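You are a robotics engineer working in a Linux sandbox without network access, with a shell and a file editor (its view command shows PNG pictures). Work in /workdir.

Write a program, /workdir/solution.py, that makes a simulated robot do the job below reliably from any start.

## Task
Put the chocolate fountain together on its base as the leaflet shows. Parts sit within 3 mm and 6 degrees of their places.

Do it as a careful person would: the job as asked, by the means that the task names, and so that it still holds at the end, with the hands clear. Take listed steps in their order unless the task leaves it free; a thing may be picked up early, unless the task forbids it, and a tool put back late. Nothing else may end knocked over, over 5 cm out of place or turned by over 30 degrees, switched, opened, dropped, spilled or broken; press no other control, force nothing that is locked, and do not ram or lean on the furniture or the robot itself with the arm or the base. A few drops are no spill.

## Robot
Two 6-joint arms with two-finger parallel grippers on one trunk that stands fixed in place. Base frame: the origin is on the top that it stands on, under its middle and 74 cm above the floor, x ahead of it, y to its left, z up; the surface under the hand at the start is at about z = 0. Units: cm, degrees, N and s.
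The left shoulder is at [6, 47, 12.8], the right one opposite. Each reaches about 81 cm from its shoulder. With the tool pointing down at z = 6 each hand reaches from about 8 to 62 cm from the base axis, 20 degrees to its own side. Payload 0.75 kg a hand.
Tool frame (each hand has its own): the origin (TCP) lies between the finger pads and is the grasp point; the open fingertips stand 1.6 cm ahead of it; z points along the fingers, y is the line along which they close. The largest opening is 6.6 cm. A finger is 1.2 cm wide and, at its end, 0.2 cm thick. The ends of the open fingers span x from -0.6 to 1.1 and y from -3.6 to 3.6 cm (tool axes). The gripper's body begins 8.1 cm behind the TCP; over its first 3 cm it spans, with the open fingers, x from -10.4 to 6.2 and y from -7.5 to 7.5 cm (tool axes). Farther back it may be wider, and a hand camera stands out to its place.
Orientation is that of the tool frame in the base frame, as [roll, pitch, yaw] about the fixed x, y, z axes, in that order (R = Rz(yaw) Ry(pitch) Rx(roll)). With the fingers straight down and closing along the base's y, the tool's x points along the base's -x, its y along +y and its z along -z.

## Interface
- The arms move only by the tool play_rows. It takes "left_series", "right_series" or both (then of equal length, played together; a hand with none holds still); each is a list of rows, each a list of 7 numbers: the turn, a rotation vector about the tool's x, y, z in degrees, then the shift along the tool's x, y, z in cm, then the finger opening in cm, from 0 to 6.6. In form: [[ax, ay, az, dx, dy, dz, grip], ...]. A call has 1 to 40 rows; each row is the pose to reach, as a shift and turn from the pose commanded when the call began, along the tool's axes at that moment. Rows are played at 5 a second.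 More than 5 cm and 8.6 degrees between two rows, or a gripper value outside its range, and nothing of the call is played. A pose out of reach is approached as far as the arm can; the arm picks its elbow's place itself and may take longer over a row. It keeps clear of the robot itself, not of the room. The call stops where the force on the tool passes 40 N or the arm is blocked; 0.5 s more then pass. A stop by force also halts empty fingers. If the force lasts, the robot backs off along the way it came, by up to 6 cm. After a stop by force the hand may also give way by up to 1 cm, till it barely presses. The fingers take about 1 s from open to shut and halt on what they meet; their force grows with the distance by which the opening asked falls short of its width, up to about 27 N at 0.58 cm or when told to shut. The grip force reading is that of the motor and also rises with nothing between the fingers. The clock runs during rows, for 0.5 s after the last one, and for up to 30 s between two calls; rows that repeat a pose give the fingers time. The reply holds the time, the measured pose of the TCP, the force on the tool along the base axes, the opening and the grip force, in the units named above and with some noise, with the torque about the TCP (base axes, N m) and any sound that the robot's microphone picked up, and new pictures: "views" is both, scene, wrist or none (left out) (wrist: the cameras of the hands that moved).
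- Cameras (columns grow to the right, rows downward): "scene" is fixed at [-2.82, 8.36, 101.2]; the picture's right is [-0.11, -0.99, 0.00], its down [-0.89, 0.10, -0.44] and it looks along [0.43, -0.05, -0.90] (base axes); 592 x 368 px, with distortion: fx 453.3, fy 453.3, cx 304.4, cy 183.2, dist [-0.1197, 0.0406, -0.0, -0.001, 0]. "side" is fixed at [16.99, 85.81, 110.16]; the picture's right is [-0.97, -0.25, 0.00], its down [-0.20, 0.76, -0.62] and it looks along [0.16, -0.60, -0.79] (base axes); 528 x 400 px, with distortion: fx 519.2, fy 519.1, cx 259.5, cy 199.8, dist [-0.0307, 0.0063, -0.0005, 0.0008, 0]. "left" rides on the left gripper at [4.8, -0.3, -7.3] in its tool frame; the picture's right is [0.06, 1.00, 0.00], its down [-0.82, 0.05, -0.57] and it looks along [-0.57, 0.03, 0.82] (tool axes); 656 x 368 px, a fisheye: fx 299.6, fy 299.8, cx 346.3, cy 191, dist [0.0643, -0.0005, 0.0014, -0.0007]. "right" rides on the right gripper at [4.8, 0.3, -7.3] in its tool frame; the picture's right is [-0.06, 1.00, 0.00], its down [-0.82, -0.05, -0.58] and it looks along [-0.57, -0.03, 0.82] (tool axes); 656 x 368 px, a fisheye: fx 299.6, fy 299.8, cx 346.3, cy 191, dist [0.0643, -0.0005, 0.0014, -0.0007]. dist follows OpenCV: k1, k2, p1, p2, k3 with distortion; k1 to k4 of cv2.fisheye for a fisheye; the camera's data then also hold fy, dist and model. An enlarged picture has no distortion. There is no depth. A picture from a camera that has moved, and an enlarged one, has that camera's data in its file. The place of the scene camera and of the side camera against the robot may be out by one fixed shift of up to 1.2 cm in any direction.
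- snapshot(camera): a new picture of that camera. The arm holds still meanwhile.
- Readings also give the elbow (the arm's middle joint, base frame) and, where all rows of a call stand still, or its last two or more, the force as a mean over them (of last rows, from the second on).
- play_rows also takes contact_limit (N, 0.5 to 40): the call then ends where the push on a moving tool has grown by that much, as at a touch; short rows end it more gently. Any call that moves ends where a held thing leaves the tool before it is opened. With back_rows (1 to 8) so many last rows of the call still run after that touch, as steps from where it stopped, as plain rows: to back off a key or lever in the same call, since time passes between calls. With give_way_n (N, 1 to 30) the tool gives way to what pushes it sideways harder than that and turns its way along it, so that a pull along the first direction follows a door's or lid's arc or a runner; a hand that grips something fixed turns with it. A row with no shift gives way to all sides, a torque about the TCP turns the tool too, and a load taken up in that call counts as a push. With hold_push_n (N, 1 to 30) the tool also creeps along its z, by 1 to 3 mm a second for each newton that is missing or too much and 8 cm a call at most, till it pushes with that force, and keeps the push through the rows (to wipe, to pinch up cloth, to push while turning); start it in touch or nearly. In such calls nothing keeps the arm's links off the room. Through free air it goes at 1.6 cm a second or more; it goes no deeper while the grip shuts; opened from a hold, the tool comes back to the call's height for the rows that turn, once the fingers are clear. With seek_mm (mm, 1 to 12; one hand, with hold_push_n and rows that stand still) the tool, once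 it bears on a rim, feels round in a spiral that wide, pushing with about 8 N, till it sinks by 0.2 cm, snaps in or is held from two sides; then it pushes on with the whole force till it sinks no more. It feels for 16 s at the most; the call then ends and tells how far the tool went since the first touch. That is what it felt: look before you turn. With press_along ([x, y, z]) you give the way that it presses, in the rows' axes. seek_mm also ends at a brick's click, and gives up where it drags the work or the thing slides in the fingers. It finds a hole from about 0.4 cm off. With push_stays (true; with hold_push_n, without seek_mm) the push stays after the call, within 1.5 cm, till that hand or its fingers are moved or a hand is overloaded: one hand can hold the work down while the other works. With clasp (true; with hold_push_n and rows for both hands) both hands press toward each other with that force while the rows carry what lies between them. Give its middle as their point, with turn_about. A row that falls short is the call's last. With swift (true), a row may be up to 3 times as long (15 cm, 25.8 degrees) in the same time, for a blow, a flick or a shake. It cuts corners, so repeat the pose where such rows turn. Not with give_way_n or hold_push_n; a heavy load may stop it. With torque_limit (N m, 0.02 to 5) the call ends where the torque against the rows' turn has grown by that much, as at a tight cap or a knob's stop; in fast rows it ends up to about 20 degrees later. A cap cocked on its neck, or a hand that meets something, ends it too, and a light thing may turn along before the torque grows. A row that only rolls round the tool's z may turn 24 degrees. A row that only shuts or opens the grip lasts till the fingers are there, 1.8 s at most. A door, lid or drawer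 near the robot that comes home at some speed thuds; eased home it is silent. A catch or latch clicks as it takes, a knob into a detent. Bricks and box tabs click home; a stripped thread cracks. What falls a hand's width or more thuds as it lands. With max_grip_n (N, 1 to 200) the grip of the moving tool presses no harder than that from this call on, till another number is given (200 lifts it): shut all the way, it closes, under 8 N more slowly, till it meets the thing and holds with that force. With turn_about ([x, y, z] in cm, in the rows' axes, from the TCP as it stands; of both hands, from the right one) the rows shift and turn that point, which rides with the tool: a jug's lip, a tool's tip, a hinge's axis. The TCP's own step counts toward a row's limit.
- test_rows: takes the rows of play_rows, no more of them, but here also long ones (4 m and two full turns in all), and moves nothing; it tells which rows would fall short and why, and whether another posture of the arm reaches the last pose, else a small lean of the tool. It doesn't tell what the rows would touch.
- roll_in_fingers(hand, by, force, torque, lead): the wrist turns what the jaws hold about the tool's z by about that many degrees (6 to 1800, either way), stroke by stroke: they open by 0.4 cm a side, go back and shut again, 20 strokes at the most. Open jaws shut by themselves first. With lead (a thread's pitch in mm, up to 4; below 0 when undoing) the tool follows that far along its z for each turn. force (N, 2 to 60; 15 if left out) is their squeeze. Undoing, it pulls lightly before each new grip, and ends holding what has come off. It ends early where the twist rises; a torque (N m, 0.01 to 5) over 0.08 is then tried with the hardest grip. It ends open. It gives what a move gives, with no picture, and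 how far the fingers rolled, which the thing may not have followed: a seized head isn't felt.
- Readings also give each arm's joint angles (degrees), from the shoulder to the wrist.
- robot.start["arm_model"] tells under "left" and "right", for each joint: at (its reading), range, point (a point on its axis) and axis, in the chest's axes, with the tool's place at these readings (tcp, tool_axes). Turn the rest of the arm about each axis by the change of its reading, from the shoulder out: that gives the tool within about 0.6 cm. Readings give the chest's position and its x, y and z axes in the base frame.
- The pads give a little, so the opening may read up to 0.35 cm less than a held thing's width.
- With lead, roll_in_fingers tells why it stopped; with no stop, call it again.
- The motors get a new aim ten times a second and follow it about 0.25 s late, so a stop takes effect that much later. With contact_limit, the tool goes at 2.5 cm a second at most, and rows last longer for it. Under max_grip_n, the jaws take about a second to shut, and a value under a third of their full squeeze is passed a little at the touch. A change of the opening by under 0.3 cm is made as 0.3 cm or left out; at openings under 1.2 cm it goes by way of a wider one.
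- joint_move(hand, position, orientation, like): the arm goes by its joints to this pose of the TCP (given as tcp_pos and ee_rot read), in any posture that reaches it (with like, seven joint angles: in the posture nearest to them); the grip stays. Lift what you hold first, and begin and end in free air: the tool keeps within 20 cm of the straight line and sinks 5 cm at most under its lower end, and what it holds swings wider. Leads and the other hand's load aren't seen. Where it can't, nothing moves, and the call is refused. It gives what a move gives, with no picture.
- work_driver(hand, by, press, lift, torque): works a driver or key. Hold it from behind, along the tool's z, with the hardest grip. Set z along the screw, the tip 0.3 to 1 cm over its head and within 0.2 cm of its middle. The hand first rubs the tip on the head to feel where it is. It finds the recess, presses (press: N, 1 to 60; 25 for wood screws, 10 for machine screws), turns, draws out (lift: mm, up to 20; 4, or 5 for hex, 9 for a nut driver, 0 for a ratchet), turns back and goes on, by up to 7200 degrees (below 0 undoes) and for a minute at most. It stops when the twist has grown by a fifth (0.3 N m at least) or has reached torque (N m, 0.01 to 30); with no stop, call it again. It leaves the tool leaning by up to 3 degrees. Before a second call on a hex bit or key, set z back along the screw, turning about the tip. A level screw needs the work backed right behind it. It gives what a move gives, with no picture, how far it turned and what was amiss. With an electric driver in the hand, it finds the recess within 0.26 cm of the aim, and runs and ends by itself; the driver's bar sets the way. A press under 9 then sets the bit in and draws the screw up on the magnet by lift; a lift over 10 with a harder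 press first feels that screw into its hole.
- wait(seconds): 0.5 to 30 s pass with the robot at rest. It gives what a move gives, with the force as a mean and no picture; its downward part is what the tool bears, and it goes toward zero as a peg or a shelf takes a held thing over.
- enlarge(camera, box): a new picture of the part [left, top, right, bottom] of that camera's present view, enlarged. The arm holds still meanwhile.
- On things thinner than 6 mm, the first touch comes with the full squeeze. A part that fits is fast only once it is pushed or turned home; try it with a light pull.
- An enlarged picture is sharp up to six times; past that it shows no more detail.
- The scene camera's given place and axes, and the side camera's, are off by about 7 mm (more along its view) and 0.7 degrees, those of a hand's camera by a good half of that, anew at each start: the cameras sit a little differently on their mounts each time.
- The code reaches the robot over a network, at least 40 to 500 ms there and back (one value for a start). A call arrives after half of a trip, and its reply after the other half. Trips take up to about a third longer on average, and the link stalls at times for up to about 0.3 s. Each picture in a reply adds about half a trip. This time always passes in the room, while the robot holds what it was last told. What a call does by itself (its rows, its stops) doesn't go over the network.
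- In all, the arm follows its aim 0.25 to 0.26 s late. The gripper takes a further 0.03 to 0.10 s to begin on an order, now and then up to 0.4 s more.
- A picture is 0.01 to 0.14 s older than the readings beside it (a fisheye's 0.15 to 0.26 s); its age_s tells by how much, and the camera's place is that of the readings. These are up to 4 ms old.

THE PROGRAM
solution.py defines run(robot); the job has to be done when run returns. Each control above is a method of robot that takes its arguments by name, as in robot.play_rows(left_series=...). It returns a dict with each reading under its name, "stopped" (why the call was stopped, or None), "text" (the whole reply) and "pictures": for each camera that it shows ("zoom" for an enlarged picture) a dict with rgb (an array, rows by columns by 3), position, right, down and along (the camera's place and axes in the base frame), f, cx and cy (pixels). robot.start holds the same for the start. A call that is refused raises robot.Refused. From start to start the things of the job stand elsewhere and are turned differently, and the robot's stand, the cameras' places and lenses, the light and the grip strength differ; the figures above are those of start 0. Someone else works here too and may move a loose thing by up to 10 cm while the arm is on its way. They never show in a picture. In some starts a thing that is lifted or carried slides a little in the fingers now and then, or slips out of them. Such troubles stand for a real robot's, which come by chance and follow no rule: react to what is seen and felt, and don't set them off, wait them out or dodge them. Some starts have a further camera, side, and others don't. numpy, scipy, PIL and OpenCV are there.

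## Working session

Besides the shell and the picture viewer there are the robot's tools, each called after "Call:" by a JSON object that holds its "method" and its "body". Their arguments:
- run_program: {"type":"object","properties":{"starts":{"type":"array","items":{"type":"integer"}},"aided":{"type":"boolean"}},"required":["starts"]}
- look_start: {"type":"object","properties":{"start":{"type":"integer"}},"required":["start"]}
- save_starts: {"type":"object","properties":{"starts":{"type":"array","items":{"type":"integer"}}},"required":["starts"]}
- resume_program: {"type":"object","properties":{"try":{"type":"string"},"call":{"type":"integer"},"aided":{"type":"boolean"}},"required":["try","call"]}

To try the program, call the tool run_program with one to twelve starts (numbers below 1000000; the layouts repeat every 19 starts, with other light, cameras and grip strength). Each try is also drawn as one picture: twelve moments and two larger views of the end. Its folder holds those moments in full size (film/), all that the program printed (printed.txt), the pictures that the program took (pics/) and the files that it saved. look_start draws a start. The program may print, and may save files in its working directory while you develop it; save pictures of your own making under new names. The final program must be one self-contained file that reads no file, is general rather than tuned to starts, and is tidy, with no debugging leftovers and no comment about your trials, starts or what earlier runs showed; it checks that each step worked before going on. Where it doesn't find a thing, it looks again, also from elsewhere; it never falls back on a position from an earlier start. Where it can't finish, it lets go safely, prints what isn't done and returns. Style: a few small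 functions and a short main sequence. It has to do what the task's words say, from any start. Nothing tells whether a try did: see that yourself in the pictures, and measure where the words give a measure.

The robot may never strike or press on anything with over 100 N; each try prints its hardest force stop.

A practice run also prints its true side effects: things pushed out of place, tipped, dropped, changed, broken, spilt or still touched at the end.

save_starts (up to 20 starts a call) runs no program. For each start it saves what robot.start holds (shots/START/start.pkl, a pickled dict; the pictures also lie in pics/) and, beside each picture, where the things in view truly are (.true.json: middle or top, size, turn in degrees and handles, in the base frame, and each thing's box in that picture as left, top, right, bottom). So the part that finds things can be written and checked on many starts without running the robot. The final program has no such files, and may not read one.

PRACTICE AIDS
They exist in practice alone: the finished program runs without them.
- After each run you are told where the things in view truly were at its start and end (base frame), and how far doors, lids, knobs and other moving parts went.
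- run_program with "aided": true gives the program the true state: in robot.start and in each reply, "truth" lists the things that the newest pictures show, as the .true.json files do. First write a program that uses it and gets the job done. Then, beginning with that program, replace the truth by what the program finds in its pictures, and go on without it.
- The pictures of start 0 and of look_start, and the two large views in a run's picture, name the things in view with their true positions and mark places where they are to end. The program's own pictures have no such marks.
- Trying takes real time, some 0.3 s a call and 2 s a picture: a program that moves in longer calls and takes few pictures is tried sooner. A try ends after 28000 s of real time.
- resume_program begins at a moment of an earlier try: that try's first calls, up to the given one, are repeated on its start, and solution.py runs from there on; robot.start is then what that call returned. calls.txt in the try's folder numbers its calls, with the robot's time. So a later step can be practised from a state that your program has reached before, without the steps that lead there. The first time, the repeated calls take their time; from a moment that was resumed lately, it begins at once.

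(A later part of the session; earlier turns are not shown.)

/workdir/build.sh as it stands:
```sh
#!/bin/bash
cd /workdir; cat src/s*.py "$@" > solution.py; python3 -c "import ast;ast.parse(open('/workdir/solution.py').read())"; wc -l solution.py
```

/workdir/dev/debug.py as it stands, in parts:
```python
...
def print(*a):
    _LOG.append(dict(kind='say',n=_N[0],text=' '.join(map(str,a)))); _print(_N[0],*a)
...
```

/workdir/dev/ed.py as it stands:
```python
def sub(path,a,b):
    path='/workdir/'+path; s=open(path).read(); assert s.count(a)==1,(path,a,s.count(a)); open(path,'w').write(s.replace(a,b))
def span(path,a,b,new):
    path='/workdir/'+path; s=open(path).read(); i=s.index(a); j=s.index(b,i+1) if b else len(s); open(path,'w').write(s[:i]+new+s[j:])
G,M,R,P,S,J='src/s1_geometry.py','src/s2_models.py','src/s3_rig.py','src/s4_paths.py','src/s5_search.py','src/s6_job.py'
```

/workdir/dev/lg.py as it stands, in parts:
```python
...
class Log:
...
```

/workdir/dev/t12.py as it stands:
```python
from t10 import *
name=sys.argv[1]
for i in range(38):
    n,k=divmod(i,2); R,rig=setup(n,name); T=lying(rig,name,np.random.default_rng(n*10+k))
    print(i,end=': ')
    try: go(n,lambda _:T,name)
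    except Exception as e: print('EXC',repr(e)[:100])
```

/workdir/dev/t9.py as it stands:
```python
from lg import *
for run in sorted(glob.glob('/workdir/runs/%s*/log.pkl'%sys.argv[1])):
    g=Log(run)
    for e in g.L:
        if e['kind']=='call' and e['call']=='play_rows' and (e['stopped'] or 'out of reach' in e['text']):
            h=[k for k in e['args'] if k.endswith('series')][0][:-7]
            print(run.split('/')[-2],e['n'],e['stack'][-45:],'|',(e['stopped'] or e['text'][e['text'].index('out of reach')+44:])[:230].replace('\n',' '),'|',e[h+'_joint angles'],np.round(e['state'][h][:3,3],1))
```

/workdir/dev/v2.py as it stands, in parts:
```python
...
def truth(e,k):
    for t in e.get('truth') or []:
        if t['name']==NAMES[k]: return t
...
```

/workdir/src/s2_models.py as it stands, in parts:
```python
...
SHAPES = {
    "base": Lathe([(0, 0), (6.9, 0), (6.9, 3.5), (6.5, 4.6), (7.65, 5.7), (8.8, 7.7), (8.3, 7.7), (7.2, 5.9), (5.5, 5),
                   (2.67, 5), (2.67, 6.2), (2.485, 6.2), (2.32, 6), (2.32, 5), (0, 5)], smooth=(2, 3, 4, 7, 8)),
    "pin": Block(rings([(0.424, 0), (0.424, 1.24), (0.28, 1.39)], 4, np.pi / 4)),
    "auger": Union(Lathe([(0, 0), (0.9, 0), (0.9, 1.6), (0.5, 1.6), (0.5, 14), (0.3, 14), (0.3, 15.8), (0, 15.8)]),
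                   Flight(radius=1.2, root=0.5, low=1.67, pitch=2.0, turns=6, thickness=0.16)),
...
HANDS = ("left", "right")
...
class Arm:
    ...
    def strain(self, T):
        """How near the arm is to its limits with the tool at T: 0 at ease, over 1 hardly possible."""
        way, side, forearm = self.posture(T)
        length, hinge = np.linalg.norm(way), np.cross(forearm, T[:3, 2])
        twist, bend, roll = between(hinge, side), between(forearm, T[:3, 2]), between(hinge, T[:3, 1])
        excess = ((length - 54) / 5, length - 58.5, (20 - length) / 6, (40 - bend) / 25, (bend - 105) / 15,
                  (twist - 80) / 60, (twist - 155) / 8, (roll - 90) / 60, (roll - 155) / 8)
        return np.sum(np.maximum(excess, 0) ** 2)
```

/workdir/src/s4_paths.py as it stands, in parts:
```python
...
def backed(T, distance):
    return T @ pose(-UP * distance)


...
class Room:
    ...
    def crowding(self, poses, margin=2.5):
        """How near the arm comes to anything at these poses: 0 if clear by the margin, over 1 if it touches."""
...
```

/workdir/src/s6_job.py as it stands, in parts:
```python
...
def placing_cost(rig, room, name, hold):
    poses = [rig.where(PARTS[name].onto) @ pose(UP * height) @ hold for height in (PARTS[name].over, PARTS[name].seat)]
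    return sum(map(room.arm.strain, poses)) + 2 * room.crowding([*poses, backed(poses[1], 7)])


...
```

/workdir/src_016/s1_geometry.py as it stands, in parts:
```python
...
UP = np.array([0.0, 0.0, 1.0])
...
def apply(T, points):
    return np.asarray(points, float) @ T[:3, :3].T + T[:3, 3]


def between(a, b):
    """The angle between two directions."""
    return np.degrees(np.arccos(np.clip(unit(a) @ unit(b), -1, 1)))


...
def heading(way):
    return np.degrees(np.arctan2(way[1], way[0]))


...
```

```bash
cd /workdir/dev; cat > /tmp/e8.py <<'EOF'
from ed import *
sub(M,"""        excess = ((length - 54) / 5, length - 58.5, (20 - length) / 6, (40 - bend) / 25, (bend - 105) / 15,
                  (twist""","""        excess = ((length - 54) / 5, length - 58.5, (20 - length) / 6, (14 - np.hypot(*way[:2])) / 4,
                  (abs(heading(way)) - 95) / 15, (40 - bend) / 25, (bend - 105) / 15, (bend - 118) / 4,
                  (twist""")
sub(J,"""    return sum(map(room.arm.strain, poses)) + 2 * room.crowding([*poses, backed(poses[1], 7)])""",
"""    away = backed(poses[1], 7)
    return sum(map(room.arm.strain, poses)) + room.arm.strain(away) / 3 + 2 * room.crowding([*poses, away])""")
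EOF
PYTHONPATH=. python3 /tmp/e8.py; (timeout 560 python3 t12.py auger > /tmp/a.txt & timeout 560 python3 t12.py tube > /tmp/b.txt; wait); cat /tmp/a.txt /tmp/b.txt | grep -E 'lim|[A-Z]{3}|dq[3-9]|down.*down' | cut -c1-220;  (python3 fake.py 0 1 2 3 4 5 6 7 8 9 > /tmp/a.txt & python3 fake.py 10 11 12 13 14 15 16 17 18 > /tmp/b.txt; wait); cat /tmp/a.txt /tmp/b.txt | grep -E 'lim|[A-Z]{3}|dq|down|slid|e[3-9]' | cut -c1-260
```

```text
23: 11 92 |aug L120@8.5 e0.2 down[19. -4.  2.]t90 R55@8.5 e0.4  lim9
31: 15 75 |aug L120@4 e1.4 down[22. 29.  2.]t90 L55@8.5 e0.1  lim6 elb11
34: 17 6 |aug L75@8.5 e39.4 NO HAND CAN GET AT IT
1: 0 6 |tub R110@7.6 e33.5 NO HAND CAN GET AT IT
11: 5 71 |tub R75@7.6 e3.6  lim7
30: 15 67 |tub R75@7.6 e2.0  lim8
10 435 |aug L20@8.5 e0.0 |tub L55@7.6 e0.5 |lar L35@2.95 e0.4 |med R45@2.95 e0.3 |sma R45@2.95 e0.2 |gui L60@1.7 e36.0 L45@1.7 e2.0 |cro R25@3.1 e0.0 slid[  0. -14.   0.] back
11 397 |aug L20@8.5 e0.0 |tub L45@7.6 e0.0 |lar L35@2.95 e1.3  dq22 |med R35@2.95 e0.0 |sma R40@2.95 e0.1 |gui L45@1.7 e0.6 |cro R40@3.1 e0.0
```

```bash
cd /workdir/dev; cat > t14.py <<'EOF'
from lg import *
for run in sorted(glob.glob('/workdir/runs/%s*/log.pkl'%sys.argv[1])):
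    g=Log(run); last=None; out=[]; b=None
    for e in g.L:
        if e['kind']=='call' and e.get('truth'):
            b=truth(e,'base') or b; t=truth(e,'auger')
            if t and b and abs(t['centre'][2]-13.9)<1.3 and abs(t['centre'][1]-b['centre'][1])<.5:
                d=round((t['yaw']-b['yaw']+45)%90-45)
                if last is None or abs(d-last)>1: out.append('%d:%s %+d'%(e['n'],','.join(n for n,p in e['parent'].items() if p in HANDS),d)); last=d
    print(run.split('/')[-2],' '.join(out))
EOF
python3 t14.py 01[678] | cut -c1-200; cd ..; ./build.sh dev/debug.py
```

```text
016_start10 154:auger +0
016_start11 89:auger +0
016_start18 
016_start29 86:auger -1
016_start5 83:auger -1
016_start9 82:auger -3
017_start18 109:auger -3
017_start20 132:auger +0 368: +2
017_start22 92:auger +0
017_start24 95:auger -1
017_start25 89:auger -1
017_start26 91:auger +0
018_start19 96:auger -1
018_start28 91:auger -4 171:tube -2
018_start30 
018_start31 91:auger -6 96:auger -4
018_start32 94:auger -1 99:auger -3 172:tube -1
018_start34 90:auger -3 173:tube -1
018_start35 94:auger +0
018_start36 128:auger +0
1511 solution.py
```

Call:
{"method": "run_program", "body": {"starts": [30,19,37,39,40,41], "aided": true}}

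```text
start 30: the program ran to its end; ended at 820 s after 577 calls; force stops 0; side effects: none; picture: runs/019_start30/film.png
truly, at the start (base frame, cm): chocolate fountain base middle [29.6, 6.0, 4.9], turned -79.0 degrees; fountain auger middle [37.8, 20.5, 8.9], turned -91.0 degrees; fountain tube middle [33.9, -10.6, 8.5], turned -118.0 degrees; large fountain tier middle [19.0, 33.9, 2.6], turned -167.0 degrees; medium fountain tier middle [25.6, -28.1, 2.6], turned -96.0 degrees; small fountain tier middle [42.7, -32.2, 2.3], turned -59.0 degrees; auger guide middle [46.0, 25.3, 1.4], turned -75.0 degrees; fountain crown middle [26.0, -9.4, 2.8], turned -91.0 degrees; blue parts board middle [31.6, 5.5, 1.2], turned -91.0 degrees; fountain leaflet middle [61.9, 16.2, 28.6], turned -89.0 degrees; waffle iron lid middle [67.0, -14.9, 24.2], turned to -0.0 degrees (shut 0.0, open 100.0); waffle iron middle [67.0, -16.6, 18.9], turned 180.0 degrees; waffle iron cord middle [63.0, -32.0, 16.9]; waffle iron plug middle [64.0, -37.3, 24.3], turned 180.0 degrees; waffle iron dial middle [72.8, -6.3, 18.9], turned to 0.0 degrees (shut 0.0, open 90.0)
truly, at the end (base frame, cm): chocolate fountain base middle [29.6, 6.0, 4.9], turned -79.0 degrees; fountain auger middle [29.6, 6.0, 13.9], turned -80.0 degrees; fountain tube middle [29.6, 5.9, 13.5], turned -119.0 degrees; large fountain tier middle [29.6, 5.9, 11.7], turned -154.0 degrees; medium fountain tier middle [29.6, 5.9, 14.9], turned -94.0 degrees; small fountain tier middle [29.7, 5.9, 18.1], turned 14.0 degrees; auger guide middle [29.6, 6.0, 21.3], turned -89.0 degrees; fountain crown middle [29.7, 5.9, 21.4], turned -112.0 degrees; waffle iron plug middle [64.0, -37.3, 24.3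], turned 180.0 degrees
truly, parts that move: waffle iron lid turns from 0 (shut) to 100 (open) degrees: -0 at the start, -0 to -0 on the way, -0 at the end; waffle iron dial turns from 0 (shut) to 90 (open) degrees: 0 at the start, 0 to 0 on the way, 0 at the end; top baking drawer slides from 0 (shut) to 392 (open) mm: 0 at the start, 0 to 0 on the way, 0 at the end; second baking drawer slides from 0 (shut) to 392 (open) mm: 0 at the start, 0 to 0 on the way, 0 at the end
471 Trouble with the crown: it slipped out of the fingers.
506 Trouble with the crown: it slipped out of the fingers.
577 The fountain is assembled.
577 calls 577 pics 265 cpu 131 clock 819.9

start 19: the program ran to its end; ended at 1458 s after 851 calls; force stops 8, the hardest at 45 N; side effects: none; picture: runs/019_start19/film.png
truly, at the start (base frame, cm): chocolate fountain base middle [37.3, 8.8, 4.9], turned -88.0 degrees; fountain auger middle [41.7, 24.0, 8.9], turned -88.0 degrees; fountain tube middle [50.8, -4.0, 8.5], turned 89.0 degrees; large fountain tier middle [24.7, 28.8, 2.6], turned 11.0 degrees; medium fountain tier middle [30.6, -25.4, 2.6], turned -175.0 degrees; small fountain tier middle [49.5, -24.7, 2.6], turned 162.0 degrees; auger guide middle [46.7, 29.8, 1.9], turned -135.0 degrees; fountain crown middle [22.2, -3.2, 2.3], turned 143.0 degrees; blue parts board middle [36.4, 8.8, 1.2], turned -88.0 degrees; fountain leaflet middle [67.4, 20.9, 28.6], turned -97.0 degrees; waffle iron lid middle [72.0, -9.8, 24.2], turned to -0.0 degrees (shut 0.0, open 100.0); waffle iron middle [72.0, -11.5, 18.9], turned 180.0 degrees; waffle iron cord middle [68.0, -27.0, 16.9]; waffle iron plug middle [69.0, -32.3, 24.3], turned 180.0 degrees; waffle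 iron dial middle [77.8, -1.3, 18.9], turned to 0.0 degrees (shut 0.0, open 90.0)
truly, at the end (base frame, cm): chocolate fountain base middle [37.4, 8.9, 4.9], turned -88.0 degrees; fountain auger middle [43.6, 9.4, 9.4], turned -110.0 degrees; fountain tube middle [19.6, 8.9, 7.8], turned -177.0 degrees; large fountain tier middle [24.7, 28.8, 2.6], turned 11.0 degrees; medium fountain tier middle [30.6, -25.4, 2.6], turned -175.0 degrees; small fountain tier middle [49.5, -24.7, 2.6], turned 162.0 degrees; auger guide middle [46.7, 29.9, 1.9], turned -135.0 degrees; fountain crown middle [22.2, -3.2, 2.3], turned 143.0 degrees
truly, parts that move: waffle iron lid turns from 0 (shut) to 100 (open) degrees: -0 at the start, -0 to -0 on the way, -0 at the end; waffle iron dial turns from 0 (shut) to 90 (open) degrees: 0 at the start, 0 to 0 on the way, 0 at the end; top baking drawer slides from 0 (shut) to 392 (open) mm: 0 at the start, 0 to 0 on the way, 0 at the end
151 Trouble with the tube: it is not where it should be.
254 Trouble with the tube: the arm met something or came to its limit.
323 Trouble with the tube: the arm met something or came to its limit.
360 Trouble with the tube: it slipped out of the fingers.
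451 Trouble with the tube: the arm met something or came to its limit.
504 Trouble with the tube: the arm met something or came to its limit.
588 Trouble with the tube: the arm met something or came to its limit.
751 Trouble with the tube: the arm met something or came to its limit.
793 Trouble with the tube: the arm met something or came to its limit.
836 Trouble with the tube: the arm met something or came to its limit.
851 Not put on: tube, large, medium, small, guide, crown
851 calls 851 pics 338 cpu 195 clock 1457.8

start 37: the program ran to its end; ended at 748 s after 552 calls; force stops 0; side effects: none; picture: runs/019_start37/film.png
truly, at the start (base frame, cm): chocolate fountain base middle [31.7, 8.1, 4.9], turned -110.0 degrees; fountain auger middle [41.1, 22.5, 8.9], turned -89.0 degrees; fountain tube middle [47.5, 3.2, 8.5], turned 78.0 degrees; large fountain tier middle [44.2, 32.0, 2.6], turned -173.0 degrees; medium fountain tier middle [30.0, -20.6, 2.6], turned -89.0 degrees; small fountain tier middle [46.8, -17.7, 2.6], turned -121.0 degrees; auger guide middle [48.0, 16.1, 1.9], turned 176.0 degrees; fountain crown middle [29.9, -7.6, 2.8], turned -89.0 degrees; blue parts board middle [35.2, 7.4, 1.2], turned -89.0 degrees; fountain leaflet middle [68.0, 21.2, 28.6], turned -91.0 degrees; waffle iron cord middle [68.0, -27.0, 16.9]; waffle iron lid middle [72.0, -9.9, 24.2], turned to -0.0 degrees (shut 0.0, open 100.0); waffle iron middle [72.0, -11.6, 18.9], turned 180.0 degrees; waffle iron plug middle [69.0, -32.3, 24.3], turned 180.0 degrees
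truly, at the end (base frame, cm): chocolate fountain base middle [31.7, 8.1, 4.9], turned -110.0 degrees; fountain auger middle [31.7, 8.1, 13.9], turned -109.0 degrees; fountain tube middle [31.8, 8.1, 13.5], turned 108.0 degrees; large fountain tier middle [31.8, 8.1, 11.7], turned 168.0 degrees; medium fountain tier middle [31.7, 8.1, 14.9], turned -104.0 degrees; small fountain tier middle [31.8, 8.1, 18.1], turned -64.0 degrees; auger guide middle [31.8, 8.1, 21.3], turned 176.0 degrees; fountain crown middle [31.8, 8.1, 21.4], turned -44.0 degrees
truly, parts that move: waffle iron lid turns from 0 (shut) to 100 (open) degrees: -0 at the start, -0 to -0 on the way, -0 at the end; waffle iron dial turns from 0 (shut) to 90 (open) degrees: 0 at the start, 0 to 0 on the way, 0 at the end; top baking drawer slides from 0 (shut) to 392 (open) mm: 0 at the start, 0 to 0 on the way, 0 at the end; second baking drawer slides from 0 (shut) to 392 (open) mm: 0 at the start, 0 to 0 on the way, 0 at the end
218 Trouble with the large: it slipped out of the fingers.
552 The fountain is assembled.
552 calls 552 pics 245 cpu 118 clock 748.1

start 39: the program ran to its end; ended at 716 s after 510 calls; force stops 0; side effects: none; picture: runs/019_start39/film.png
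truly, at the start (base frame, cm): chocolate fountain base middle [31.1, 10.5, 4.9], turned 91.0 degrees; fountain auger middle [42.6, 23.9, 8.9], turned -90.0 degrees; fountain tube middle [45.8, 3.7, 8.5], turned -176.0 degrees; large fountain tier middle [40.5, 38.8, 2.6], turned 25.0 degrees; medium fountain tier middle [29.4, -25.4, 2.6], turned 79.0 degrees; small fountain tier middle [43.5, -17.1, 2.6], turned 90.0 degrees; auger guide middle [34.6, 26.5, 1.9], turned 21.0 degrees; fountain crown middle [26.9, -6.9, 2.8], turned -105.0 degrees; blue parts board middle [36.5, 8.9, 1.2], turned -90.0 degrees; fountain leaflet middle [67.3, 20.2, 28.6], turned -86.0 degrees; waffle iron lid middle [72.0, -9.9, 24.2], turned to -0.0 degrees (shut 0.0, open 100.0); waffle iron middle [72.0, -11.6, 18.9], turned 180.0 degrees; waffle iron cord middle [68.0, -27.0, 16.9]; waffle iron plug middle [69.0, -32.3, 24.3], turned 180.0 degrees; waffle iron dial middle [77.8, -1.3, 18.9], turned to 0.0 degrees (shut 0.0, open 90.0)
truly, at the end (base frame, cm): chocolate fountain base middle [31.1, 10.4, 4.9], turned 91.0 degrees; fountain auger middle [31.1, 10.5, 13.9], turned -89.0 degrees; fountain tube middle [31.2, 10.4, 13.5], turned 168.0 degrees; large fountain tier middle [31.2, 10.4, 11.7], turned 9.0 degrees; medium fountain tier middle [31.1, 10.5, 14.9], turned 79.0 degrees; small fountain tier middle [31.2, 10.4, 18.1], turned 151.0 degrees; auger guide middle [31.2, 10.4, 21.3], turned 17.0 degrees; fountain crown middle [31.2, 10.4, 21.4], turned -106.0 degrees
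truly, parts that move: waffle iron lid turns from 0 (shut) to 100 (open) degrees: -0 at the start, -0 to -0 on the way, -0 at the end; waffle iron dial turns from 0 (shut) to 90 (open) degrees: 0 at the start, 0 to 0 on the way, 0 at the end; top baking drawer slides from 0 (shut) to 392 (open) mm: 0 at the start, 0 to 0 on the way, 0 at the end
510 The fountain is assembled.
510 calls 510 pics 215 cpu 104 clock 716.2

start 40: the program ran to its end; ended at 718 s after 511 calls; force stops 0; side effects: none; picture: runs/019_start40/film.png
truly, at the start (base frame, cm): chocolate fountain base middle [34.5, 9.9, 4.9], turned -88.0 degrees; fountain auger middle [39.0, 25.0, 8.9], turned -88.0 degrees; fountain tube middle [41.6, -5.7, 8.5], turned 105.0 degrees; large fountain tier middle [40.5, 37.0, 2.6], turned -15.0 degrees; medium fountain tier middle [28.8, -18.3, 2.6], turned -88.0 degrees; small fountain tier middle [46.2, -23.1, 2.6], turned -22.0 degrees; auger guide middle [33.3, 23.3, 1.9], turned -120.0 degrees; fountain crown middle [22.8, 25.9, 2.8], turned 27.0 degrees; blue parts board middle [33.5, 9.8, 1.2], turned -88.0 degrees; fountain leaflet middle [67.2, 19.4, 28.6], turned -84.0 degrees
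truly, at the end (base frame, cm): chocolate fountain base middle [34.5, 9.9, 4.9], turned -88.0 degrees; fountain auger middle [34.4, 9.9, 13.9], turned -94.0 degrees; fountain tube middle [34.5, 9.8, 13.5], turned 104.0 degrees; large fountain tier middle [34.4, 9.8, 11.7], turned -30.0 degrees; medium fountain tier middle [34.5, 9.9, 14.9], turned -89.0 degrees; small fountain tier middle [34.4, 9.8, 18.1], turned 50.0 degrees; auger guide middle [34.4, 9.8, 21.3], turned -105.0 degrees; fountain crown middle [34.4, 9.8, 21.4], turned 28.0 degrees
truly, parts that move: waffle iron lid turns from 0 (shut) to 100 (open) degrees: -0 at the start, -0 to -0 on the way, -0 at the end; top baking drawer slides from 0 (shut) to 392 (open) mm: 0 at the start, 0 to 0 on the way, 0 at the end; waffle iron dial turns from 0 (shut) to 90 (open) degrees: 0 at the start, 0 to 0 on the way, 0 at the end
511 The fountain is assembled.
511 calls 511 pics 216 cpu 117 clock 717.7

start 41: the program ran to its end; ended at 942 s after 632 calls; force stops 0; side effects: none; picture: runs/019_start41/film.png
truly, at the start (base frame, cm): chocolate fountain base middle [37.4, 6.4, 4.9], turned -91.0 degrees; fountain auger middle [42.5, 21.4, 8.9], turned -91.0 degrees; fountain tube middle [50.6, 21.5, 8.4], turned 172.0 degrees; large fountain tier middle [30.0, 43.1, 2.6], turned -110.0 degrees; medium fountain tier middle [29.5, -30.0, 2.6], turned 65.0 degrees; small fountain tier middle [43.1, -31.2, 2.6], turned 69.0 degrees; auger guide middle [32.4, 23.9, 1.9], turned -177.0 degrees; fountain crown middle [30.7, -8.5, 2.8], turned -91.0 degrees; blue parts board middle [36.4, 6.4, 1.2], turned -91.0 degrees; fountain leaflet middle [65.8, 22.3, 28.6], turned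 -83.0 degrees; waffle iron lid middle [72.0, -9.9, 24.2], turned to -0.0 degrees (shut 0.0, open 100.0); waffle iron middle [72.0, -11.6, 18.9], turned 180.0 degrees; waffle iron cord middle [68.0, -27.0, 16.9]; waffle iron plug middle [69.0, -32.3, 24.3], turned 180.0 degrees
truly, at the end (base frame, cm): chocolate fountain base middle [37.4, 6.4, 4.9], turned -91.0 degrees; fountain auger middle [53.8, 10.1, 0.1], turned 1.0 degrees; fountain tube middle [37.4, 6.4, 13.5], turned 153.0 degrees; large fountain tier middle [37.4, 6.3, 11.7], turned -128.0 degrees; medium fountain tier middle [37.4, 6.4, 14.9], turned 121.0 degrees; small fountain tier middle [37.4, 6.4, 18.1], turned 142.0 degrees; auger guide middle [37.4, 6.4, 21.3], turned -162.0 degrees; fountain crown middle [37.4, 6.4, 21.4], turned -74.0 degrees
truly, parts that move: waffle iron lid turns from 0 (shut) to 100 (open) degrees: -0 at the start, -0 to -0 on the way, -0 at the end; top baking drawer slides from 0 (shut) to 392 (open) mm: 0 at the start, 0 to 0 on the way, 0 at the end; second baking drawer slides from 0 (shut) to 392 (open) mm: 0 at the start, 0 to 0 on the way, 0 at the end
224 Trouble with the tube: the arm met something or came to its limit.
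512 Trouble with the crown: it slipped out of the fingers.
632 The fountain is assembled.
632 calls 632 pics 282 cpu 189 clock 941.8
```

```bash
cd /workdir/dev; cat > t15.py <<'EOF'
"""true track of things: t15.py RUN name..."""
from lg import *
g=Log(sys.argv[1])
for nm in sys.argv[2:]:
    last=None; print(nm)
    for e in g.L:
        if e['kind']=='call' and e.get('truth'):
            t=truth(e,nm)
            if t and (last is None or e['parent'].get(nm) not in HANDS and (np.abs(np.array(t['centre'])-last[0]).max()>.4 or abs(t['tilt']-last[1])>3)):
                print('  ',e['n'],e['stack'][-44:],t['centre'],t['tilt'],'believed',e['parent'].get(nm,'-'),nm in e['state'] and apply(e['state'][nm],UP*t['size'][2]/2).round(1)); last=np.array(t['centre']),t['tilt']
EOF
python3 t15.py 019_start41 auger; python3 lg.py 019_start41 52 125 see,match,say | grep -E 'auger|>>>' | cut -c1-170 | head -40
```

```text
auger
   1 mount/advance/take_stock/park/travel/move [42.5, 21.4, 8.9] 0 believed - False
   100 mount/advance/place/release/let_go/move [37.5, 6.4, 13.9] 1 believed base [37.1  6.  14. ]
   158 mount/advance/place/travel/move [38.0, 5.1, 13.9] 12 believed base [37.1  6.  14. ]
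   163 /advance/place/pass_gate/line_up/settle/move [38.5, 5.4, 14.1] 12 believed base [37.1  6.  14. ]
   183 mount/advance/place/pass_gate/feel [39.5, 4.8, 13.9] 21 believed base [37.1  6.  14. ]
   187 unt/advance/place/pass_gate/lower/lower/move [40.1, 4.7, 13.8] 25 believed base [37.1  6.  14. ]
   188 unt/advance/place/pass_gate/lower/lower/move [40.8, 4.6, 13.7] 30 believed base [37.1  6.  14. ]
   190 unt/advance/place/pass_gate/lower/lower/move [41.3, 4.3, 13.5] 35 believed base [37.1  6.  14. ]
   191 unt/advance/place/pass_gate/lower/lower/move [50.6, 4.8, 5.3] 140 believed base [37.1  6.  14. ]
   192 unt/advance/place/pass_gate/lower/lower/move [53.8, 10.1, 0.1] 90 believed base [37.1  6.  14. ]
 58  see scene auger  ok  0.72 n172  m0   d[-0.03 -0.03 0.11][0.0 -0.0 -0.0] err[-0.05 -0.60 0.12] tilt 0.1/0
 61  see left  auger  ok (0.64) 0.64 n462  m1   d[0.00 0.02 -0.05][-0.3 -0.4 -0.2] err[-0.11 -0.55 0.05] tilt 0.1/0
 63  see left  auger  ok (0.63) 0.64 n490  m0   d[0.01 -0.01 0.02][-0.1 -0.1 0.0] err[-0.12 -0.54 0.05] tilt 0.2/0
 65  see left  auger  ok (0.59) 0.60 n465  m1   d[0.02 -0.02 -0.07][-0.0 -0.0 -0.4] err[-0.11 -0.54 0.01] tilt 0.2/0
 70  see left  auger  ok (0.55) 0.56 n512  m2   d[0.29 -0.15 -0.10][-1.1 -1.3 -1.3] err[-0.08 -0.54 -0.11] tilt 2.1/2
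 75  see right auger  ok (0.60) 0.60 n426  m0   d[0.02 0.10 -0.02][0.2 0.1 2.8] err[-0.26 -0.49 -0.16] tilt 1.0/1
 76  see left  auger  ok (0.68) 0.65 n289  m2   d[-0.01 -0.04 0.01][-0.5 -0.2 0.2] err[-0.31 -0.44 -0.02] tilt 1.0/1
 79  see right auger  ok (0.58) 0.58 n424  m1   d[0.03 0.13 -0.08][0.2 0.1 -0.3] err[-0.29 -0.40 0.03] tilt 0.3/1
 80  see left  auger  ok (0.62) 0.61 n295  m2   d[0.03 -0.03 0.01][-0.4 -0.2 0.1] err[-0.31 -0.39 0.03] tilt 0.4/1
 84  see right auger  ok (0.61) 0.61 n413  m1   d[0.04 0.07 -0.04][0.2 0.3 0.1] err[-0.23 -0.41 0.06] tilt 0.2/0
 85  see left  auger  ok (0.64) 0.62 n295  m4   d[-0.01 -0.03 -0.06][-0.3 -0.3 0.5] err[-0.28 -0.38 0.06] tilt 0.2/0
 91  see right auger  ok (0.62) 0.62 n408  m1   d[0.02 0.09 0.01][0.3 0.1 -0.3] err[-0.27 -0.38 0.09] tilt 0.1/0
 92  see left  auger  ok (0.65) 0.65 n299  m5   d[0.02 0.02 -0.11][-0.3 -0.3 0.3] err[-0.29 -0.32 0.16] tilt 0.1/0
 98  see right auger  ok (0.60) 0.60 n390  m3   d[-0.05 0.19 0.01][0.9 0.7 -0.5] err[-0.35 -0.40 0.07] tilt 0.6/1
 99  see left  auger  ok (0.65) 0.65 n298  m1   d[0.02 -0.03 0.06][-0.2 -0.0 0.3] err[-0.36 -0.41 0.08] tilt 0.5/1
103  see right auger  ok (0.59) 0.59 n525  m0   d[0.05 0.11 -0.08][-0.1 -0.5 -0.3] err[-0.30 -0.35 0.04] tilt 0.3/0
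104  see left  auger  ok (0.62) 0.61 n490  m1   d[-0.03 -0.06 0.08][-0.4 -0.1 -0.1] err[-0.32 -0.35 0.05] tilt 0.2/0
```

```bash
cd /workdir/dev; python3 t15.py 019_start19 auger tube | head -30; python3 t9.py 019 | cut -c1-210 | head -8; python3 lg.py 019_start19 128 160 call,see,say | cut -c1-170
```

```text
auger
   1 mount/advance/take_stock/park/travel/move [41.7, 24.0, 8.9] 0 believed - False
   109 mount/advance/place/release/let_go/move [37.4, 8.7, 13.9] 1 believed base [37.3  8.3 14. ]
   140 mount/advance/place/travel/move [37.1, 9.4, 13.9] 5 believed base [37.2  8.4 14. ]
   145 /advance/place/pass_gate/line_up/settle/move [38.4, 10.6, 13.8] 16 believed base [37.2  8.4 14. ]
   146 /advance/place/pass_gate/line_up/settle/move [38.9, 10.5, 13.8] 18 believed base [37.2  8.4 14. ]
   153 mount/recover/look/picture [38.6, 10.1, 14.2] 14 believed base [37.2  8.5 14. ]
   216 mount/advance/place/travel/move [38.3, 10.6, 14.2] 15 believed base [37.2  8.5 14. ]
   219 /advance/place/pass_gate/line_up/settle/move [38.4, 10.2, 14.4] 13 believed base [37.2  8.5 14. ]
   232 unt/advance/place/pass_gate/lower/lower/move [38.8, 10.6, 14.3] 18 believed base [37.2  8.5 14. ]
   234 unt/advance/place/pass_gate/lower/lower/move [39.2, 10.8, 14.2] 20 believed base [37.2  8.5 14. ]
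   237 unt/advance/place/pass_gate/lower/lower/move [39.8, 11.2, 14.0] 26 believed base [37.2  8.5 14. ]
   239 unt/advance/place/pass_gate/lower/lower/move [40.3, 11.4, 13.8] 31 believed base [37.2  8.5 14. ]
   240 unt/advance/place/pass_gate/lower/lower/move [41.1, 11.6, 13.4] 37 believed base [37.2  8.5 14. ]
   241 unt/advance/place/pass_gate/lower/lower/move [43.6, 13.0, 9.7] 79 believed base [37.2  8.5 14. ]
   245 unt/advance/place/pass_gate/lower/lower/move [43.5, 13.5, 9.8] 76 believed base [37.2  8.5 14. ]
   300 unt/advance/place/pass_gate/lower/lower/move [43.3, 13.9, 9.8] 76 believed base [37.2  8.5 14. ]
   312 unt/advance/place/pass_gate/lower/lower/move [43.4, 13.0, 10.4] 69 believed base [37.2  8.6 14. ]
   313 unt/advance/place/pass_gate/lower/lower/move [42.4, 12.6, 9.4] 76 believed base [37.2  8.6 14. ]
   315 mount/advance/place/pass_gate/feel [42.8, 12.1, 9.4] 76 believed base [37.2  8.6 14. ]
   318 unt/advance/place/pass_gate/lower/lower/move [42.5, 12.8, 9.5] 76 believed base [37.2  8.6 14. ]
   323 /advance/place/pass_gate/line_up/settle/move [42.6, 12.4, 9.4] 76 believed base [37.2  8.6 14. ]
   581 /advance/place/pass_gate/line_up/settle/move [43.0, 11.8, 9.4] 76 believed base [37.2  8.7 14.1]
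   743 unt/advance/place/pass_gate/lower/lower/move [43.2, 11.4, 9.4] 76 believed base [37.4  8.8 14.1]
   750 /advance/place/pass_gate/line_up/settle/move [43.3, 11.0, 9.4] 76 believed base [37.4  8.8 14.1]
   790 /advance/place/pass_gate/line_up/settle/move [43.5, 10.6, 9.4] 76 believed base [37.4  8.8 14.1]
   792 /advance/place/pass_gate/line_up/settle/move [43.5, 10.2, 9.6] 73 believed base [37.4  8.8 14.1]
   833 /advance/place/pass_gate/line_up/settle/move [43.7, 9.6, 9.4] 76 believed base [37.4  8.8 14.1]
tube
   1 mount/advance/take_stock/park/travel/move [50.8, -4.0, 8.5] 5 believed - False
019_start19 253 t/advance/place/pass_gate/line_up/settle/move | stopped in row 3 (right hand): the force on the tool passed its limit at 42 N (the readings are from after the stop); the commanded pose is now th
019_start19 322 t/advance/place/pass_gate/line_up/settle/move | stopped in row 3 (right hand): the force on the tool passed its limit at 42 N (the readings are from after the stop); the commanded pose is now th
019_start19 360 mount/advance/place/travel/move | stopped in row 7 (left hand): the held thing left the tool; the commanded pose is now the measured one | [69.1, 23.4, 0.0, 60.5, -27.4, 66.0, 46.5] [33.9 -3.7 2
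019_start19 450 t/advance/place/pass_gate/line_up/settle/move | stopped in row 3 (right hand): the force on the tool passed its limit at 41 N (the readings are from after the stop); the commanded pose is now th
019_start19 503 t/advance/place/pass_gate/line_up/settle/move | stopped in row 3 (right hand): the force on the tool passed its limit at 42 N (the readings are from after the stop); the commanded pose is now th
019_start19 587 t/advance/place/pass_gate/line_up/settle/move | stopped in row 4 (left hand): the force on the tool passed its limit at 45 N (the readings are from after the stop); the commanded pose is now the
019_start19 750 t/advance/place/pass_gate/line_up/settle/move | stopped in row 4 (left hand): the force on the tool passed its limit at 43 N (the readings are from after the stop); the commanded pose is now the
019_start19 792 t/advance/place/pass_gate/line_up/settle/move | stopped in row 3 (left hand): the force on the tool passed its limit at 40 N (the readings are from after the stop); the commanded pose is now the
128  see right tube   ok (0.64) 0.65 n397  m1   d[0.05 0.00 0.02][-0.2 -0.1 0.1] err[-0.06 -0.31 -0.12] tilt 4.6/5
129 R nce/pick/approach/move r4  c[2.74 0.04 -1.76] p[49.80 -4.12 9.80] F[-3 -3 -0] g6.31  
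130 R k/approach/settle/move r2  c[0.67 -0.13 -0.43] p[50.51 -4.35 9.27] F[-3 -3 1] g6.31  
131 R k/approach/settle/move r2  c[-0.41 -0.03 0.01] p[50.35 -4.18 9.23] F[1 1 0] g6.31  
132 R k/approach/settle/move r2  c[0.12 -0.16 0.91] p[50.35 -4.32 9.09] F[3 3 -0] g6.31  
133 R k/approach/settle/move r2  c[0.11 0.25 0.61] p[50.38 -4.24 9.41] F[0 0 -2] g6.31  
134 R k/approach/settle/move r2  c[-0.08 -0.19 -0.46] p[50.35 -4.32 9.22] F[2 5 -1] g6.31  
135 R /advance/pick/set_grip r2  c[0.00 0.00 0.00] p[50.27 -4.32 9.16] F[3 4 0] g4.03  
136 R ount/advance/pick/move r7  c[-0.28 0.54 3.30] p[50.21 -4.30 11.48] F[1 2 -4] g4.03 tub[12.79 -12.76 2.16] t5.2 
137  see right tube   ok (0.67) 0.67 n340  m0   d[0.03 0.02 0.06][0.3 -0.0 -0.1] err[-0.00 -0.20 -0.04] tilt 5.3/5
138 R ance/place/travel/move r5  c[-6.21 -0.28 3.11] p[44.33 -4.11 15.53] F[4 5 -3] g4.03 tub[7.02 -12.51 6.26] t4.5 
139 R ance/place/travel/move r10 c[-0.90 0.43 17.79] p[44.02 -5.13 34.56] F[-2 -3 -4] g4.03 tub[6.67 -13.34 25.28] t4.6 
140 R ance/place/travel/move r10 c[-12.08 8.09 -6.87] p[37.17 8.19 30.24] F[-0 -0 1] g4.03 tub[0.35 -0.13 20.96] t1.7 
141  see scene base   ok (0.65) 0.66 n295  m1   d[-0.03 -0.07 0.49][0.1 0.1 0.0] err[-0.10 -0.43 0.05] tilt 0.1/0
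142 L lace/watch/travel/move r28 c[-36.99 13.09 -3.28] p[41.56 21.22 25.36] F[-4 2 -2] g4.60  
143 R _gate/lower/lower/move r3  c[-0.43 -0.77 0.96] p[36.83 7.97 30.18] F[1 5 3] g4.03 tub[0.06 -0.07 20.91] t0.3 
144 R _gate/lower/lower/move r5  c[0.25 0.41 -2.16] p[36.72 8.17 30.10] F[0 -2 6] g4.03 tub[0.04 0.27 20.83] t1.4 
145 R te/line_up/settle/move r4  c[0.52 -0.05 -2.33] p[36.57 8.46 28.63] F[-3 -3 9] g4.07 tub[-0.16 0.40 19.35] t0.4 
146 R te/line_up/settle/move r3  c[-0.03 -0.67 1.72] p[36.75 8.02 27.86] F[-0 1 3] g4.03 tub[-0.14 -0.25 18.57] t1.5 
147 R te/line_up/settle/move r3  c[-0.25 0.15 1.85] p[36.75 8.13 28.09] F[1 4 0] g4.03 tub[-0.13 -0.04 18.81] t1.0 
148  see left  tube   NO (0.25) 0.09 n360  m6   d[0.44 -0.13 -0.14][0.0 1.0 0.4] err[0.31 -0.10 0.00] tilt 1.0/43
148  see left  base   ok (0.59) 0.58 n78   m1   d[0.15 0.11 -0.09][0.2 -0.2 0.1] err[-0.22 -0.41 0.05] tilt 0.1/0
149  see right tube   NO (0.19) 0.15 n292  m5   d[0.24 -0.07 -0.24][0.6 -1.9 -0.0] err[0.29 -0.08 0.00] tilt 1.0/43
149  see right base   NO  0.00 n0    m0   d[0.00 0.00 0.00][0.0 0.0 0.0] err[-0.22 -0.41 0.05] tilt 0.1/0
150  see right tube   NO (0.17) 0.17 n344  m4   d[0.20 0.09 -0.32][-0.0 -0.9 -0.0] err[0.29 -0.08 -0.10] tilt 1.0/43
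151  see right tube   NO (0.25) 0.27 n240  m7   d[0.86 1.23 2.65][14.6 -10.9 0.6] err[0.29 0.02 -0.10] tilt 1.0/43
151 >>> Trouble with the tube: it is not where it should be.
152 R mount/recover/move     r4  c[-0.14 0.66 1.22] p[36.81 8.28 30.85] F[-3 -6 -4] g4.03 tub[-0.14 0.01 21.56] t1.7 
153  see right tube   NO (0.24) 0.25 n237  m6   d[1.16 1.50 2.47][15.3 -11.9 0.5] err[0.26 -0.05 0.05] tilt 1.8/42
154 L _down/park/travel/move r29 c[-13.11 -33.83 14.73] p[25.54 56.63 27.46] F[-3 -1 -2] g4.60  
155 R r/set_down/travel/move r5  c[-5.75 -3.38 4.33] p[31.72 5.37 34.44] F[3 6 0] g4.03 tub[-5.25 -2.95 25.14] t2.1 
156 R r/set_down/travel/move r14 c[1.78 -14.35 -19.40] p[34.82 -7.86 15.98] F[0 1 -2] g4.03 tub[-1.78 -15.86 6.72] t1.8 
157 R r/set_down/travel/move r4  c[-0.07 -0.45 -5.92] p[34.63 -7.93 10.31] F[-1 -0 -1] g4.03 tub[-2.09 -16.35 1.03] t1.3 
158 R r/set_down/settle/move r2  c[0.03 0.16 0.01] p[34.64 -7.70 10.34] F[-0 -0 -0] g4.03 tub[-2.02 -15.98 1.06] t0.3 
159 R er/set_down/lower/move r3  c[0.13 -0.14 -0.43] p[34.58 -7.66 9.91] F[-1 1 1] g4.03 tub[-2.08 -15.94 0.63] t0.3 
160 R er/set_down/lower/move r3  c[0.13 -0.13 -0.34] p[34.59 -7.79 9.51] F[1 -0 -0] g4.03 tub[-2.07 -16.00 0.23] t0.2 
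```

```bash
cd /workdir/dev; cat > t16.py <<'EOF'
"""held part: truth against belief. t16.py RUN name a b"""
from lg import *
g=Log(sys.argv[1]); nm=sys.argv[2]
for e in g.L:
    if e['kind']=='call' and int(sys.argv[3])<=e['n']<=int(sys.argv[4]) and nm in e['state']:
        t=truth(e,nm); S=e['state'][nm]; h=e['parent'][nm]
        print(e['n'],e['stack'][-30:],t and (t['centre'],t['tilt']),'| believed',apply(S,UP*SHAPES[nm].corners[:,2].max()/2).round(1),round(between(S[:3,2],UP)),h in HANDS and (e[h+'_finger_gap'],np.round(e[h+'_wrist_force']).tolist()))
EOF
python3 t16.py 019_start19 tube 136 148; python3 t16.py 019_start41 tube 152 166;  python3 lg.py 019_start41 152 166 call,see | cut -c1-160
```

```text
136 mount/advance/pick/move ([50.7, -4.1, 10.8], 5) | believed [50.7 -4.3 10.7] 5 (4.03, [1.0, 2.0, -4.0])
137 ance/pick/confirm/look/picture ([50.7, -4.1, 10.8], 5) | believed [50.7 -4.3 10.7] 5 (4.03, [1.0, 2.0, -4.0])
138 ount/advance/place/travel/move ([44.8, -3.8, 14.8], 4) | believed [44.8 -4.1 14.8] 5 (4.03, [4.0, 5.0, -3.0])
139 ount/advance/place/travel/move ([44.4, -4.9, 33.8], 5) | believed [44.5 -5.1 33.8] 5 (4.03, [-2.0, -3.0, -4.0])
140 ount/advance/place/travel/move ([37.6, 8.7, 29.4], 2) | believed [37.6  8.4 29.5] 2 (4.03, [-0.0, -0.0, 1.0])
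141 /place/check_base/look/picture ([37.6, 8.8, 29.4], 2) | believed [37.6  8.4 29.6] 2 (4.03, [-0.0, -0.0, 1.0])
142 dvance/place/watch/travel/move ([37.5, 8.9, 29.3], 1) | believed [37.6  8.6 29.5] 2 (4.03, [-2.0, -2.0, 2.0])
143 ace/pass_gate/lower/lower/move ([37.3, 8.5, 29.3], 0) | believed [37.3  8.2 29.5] 0 (4.03, [1.0, 5.0, 3.0])
144 ace/pass_gate/lower/lower/move ([37.2, 8.7, 29.3], 1) | believed [37.2  8.5 29.4] 1 (4.03, [0.0, -2.0, 6.0])
145 /pass_gate/line_up/settle/move ([36.9, 8.9, 28.0], 32) | believed [37.   8.7 28. ] 0 (4.07, [-3.0, -3.0, 9.0])
146 /pass_gate/line_up/settle/move ([36.9, 8.4, 27.1], 42) | believed [37.2  8.3 27.2] 2 (4.03, [-0.0, 1.0, 3.0])
147 /pass_gate/line_up/settle/move ([36.9, 8.5, 27.4], 43) | believed [37.2  8.4 27.4] 1 (4.03, [1.0, 4.0, 0.0])
148 gate/line_up/look/look/picture ([36.9, 8.5, 27.4], 43) | believed [37.2  8.4 27.4] 1 (4.03, [1.0, 4.0, 0.0])
152 unt/advance/pick/approach/move ([28.1, 30.3, 8.5], 0) | believed [28.1 29.9  8.5] 0 False
153 ance/pick/approach/settle/move ([28.1, 30.3, 8.5], 0) | believed [28.1 29.9  8.5] 0 False
154 mount/advance/pick/set_grip ([28.1, 30.4, 8.5], 0) | believed [28.1 29.9  8.5] 0 False
155 mount/advance/pick/move ([28.0, 30.1, 8.7], 2) | believed [28.1 29.8 11.9] 1 (3.53, [0.0, -0.0, 0.0])
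156 ance/pick/confirm/look/picture ([28.0, 30.1, 8.7], 2) | believed [28.1 29.8 11.9] 1 (3.53, [0.0, -0.0, 0.0])
157 ount/advance/place/travel/move ([27.9, 30.3, 28.7], 2) | believed [29.1 30.1 31.5] 2 (3.53, [0.0, 1.0, -4.0])
158 ount/advance/place/travel/move ([36.7, 6.7, 27.2], 2) | believed [37.6  5.8 29.9] 2 (3.53, [-2.0, 4.0, -2.0])
159 /place/check_base/look/picture ([36.7, 6.7, 27.2], 2) | believed [37.6  5.8 29.9] 2 (3.53, [-2.0, 4.0, -2.0])
160 dvance/place/watch/travel/move ([36.7, 6.5, 27.1], 2) | believed [37.6  5.7 29.9] 2 (3.53, [-1.0, 2.0, -1.0])
161 ace/pass_gate/lower/lower/move ([36.0, 6.6, 26.4], 0) | believed [36.9  5.9 29.2] 1 (3.53, [2.0, -4.0, -0.0])
162 ace/pass_gate/lower/lower/move ([36.1, 6.8, 25.6], 1) | believed [37.   6.1 28.4] 0 (3.53, [2.0, -5.0, 1.0])
163 /pass_gate/line_up/settle/move ([36.1, 6.8, 25.4], 1) | believed [37.   6.1 28.2] 0 (3.53, [2.0, -4.0, 1.0])
164 /pass_gate/line_up/settle/move ([36.3, 6.8, 25.3], 1) | believed [37.2  6.1 28.1] 0 (3.53, [1.0, -2.0, 1.0])
165 gate/line_up/look/look/picture ([36.3, 6.8, 25.3], 1) | believed [37.2  6.1 28.1] 0 (3.53, [1.0, -2.0, 1.0])
166 gate/line_up/look/look/picture ([36.3, 6.8, 25.3], 1) | believed [36.1  6.4 25.5] 1 (3.53, [1.0, -2.0, 1.0])
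152 L nce/pick/approach/move r4  c[1.99 -0.01 -2.30] p[27.47 29.94 10.01] F[0 -1 0] g6.33  
153 L k/approach/settle/move r2  c[0.48 0.01 -0.57] p[28.01 30.01 9.50] F[-1 0 2] g6.33  
154 L /advance/pick/set_grip r2  c[0.00 0.00 0.00] p[28.10 29.94 9.54] F[-0 -2 4] g3.98  
155 L ount/advance/pick/move r8  c[0.15 -0.28 4.02] p[28.05 29.79 12.98] F[0 -0 0] g3.53 tub[-9.01 23.66 3.34] t0.8 
156  see left  tube   JOLT(0.29) 0.41 n346  m3   d[0.93 -0.02 -0.41][-1.0 1.6 -0.2] err[1.19 -0.25 2.81] tilt 2.1/2
157 L ance/place/travel/move r11 c[0.19 -0.19 19.97] p[27.91 30.02 33.00] F[0 1 -4] g3.53 tub[-8.24 23.77 22.94] t2.2 
158 L ance/place/travel/move r14 c[0.66 -25.50 -4.14] p[36.48 5.98 31.36] F[-2 4 -2] g3.53 tub[0.42 0.07 21.31] t2.1 
159  see scene base   ok (0.59) 0.59 n353  m1   d[-0.17 -0.08 0.60][0.0 -0.1 -0.0] err[-0.29 -0.36 0.06] tilt 0.1/0
160 R lace/watch/travel/move r29 c[-47.80 -20.76 -7.13] p[42.44 -8.58 22.19] F[-4 -2 -3] g6.61  
161 L _gate/lower/lower/move r3  c[-0.64 0.97 0.18] p[35.77 6.15 30.60] F[2 -4 -0] g3.53 tub[-0.23 -0.16 20.55] t0.5 
162 L _gate/lower/lower/move r3  c[0.37 0.25 -0.70] p[35.87 6.28 29.87] F[2 -5 1] g3.53 tub[-0.11 0.01 19.82] t0.2 
163 L te/line_up/settle/move r2  c[0.09 -0.06 -0.52] p[35.89 6.27 29.65] F[2 -4 1] g3.53 tub[-0.09 0.03 19.60] t0.0 
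164 L te/line_up/settle/move r2  c[0.11 -0.13 -0.42] p[36.01 6.26 29.56] F[1 -2 1] g3.53 tub[0.06 0.05 19.51] t0.4 
165  see right tube   JOLT(0.16) 0.59 n384  m16  d[-0.93 0.41 -2.87][0.5 -0.6 0.1] err[-0.16 -0.35 0.18] tilt 1.3/1
165  see right base   NO  0.00 n0    m0   d[0.00 0.00 0.00][0.0 0.0 0.0] err[-0.30 -0.37 0.05] tilt 0.1/0
166  see left  tube   ok (0.62) 0.62 n226  m4   d[-0.12 -0.19 -0.41][-0.3 0.2 -0.2] err[-0.17 -0.42 -0.08] tilt 1.0/1
166  see left  base   ok (0.68) 0.68 n24   m0   d[0.01 0.01 0.01][0.0 -0.0 -0.0] err[-0.27 -0.34 0.06] tilt 0.1/0
```

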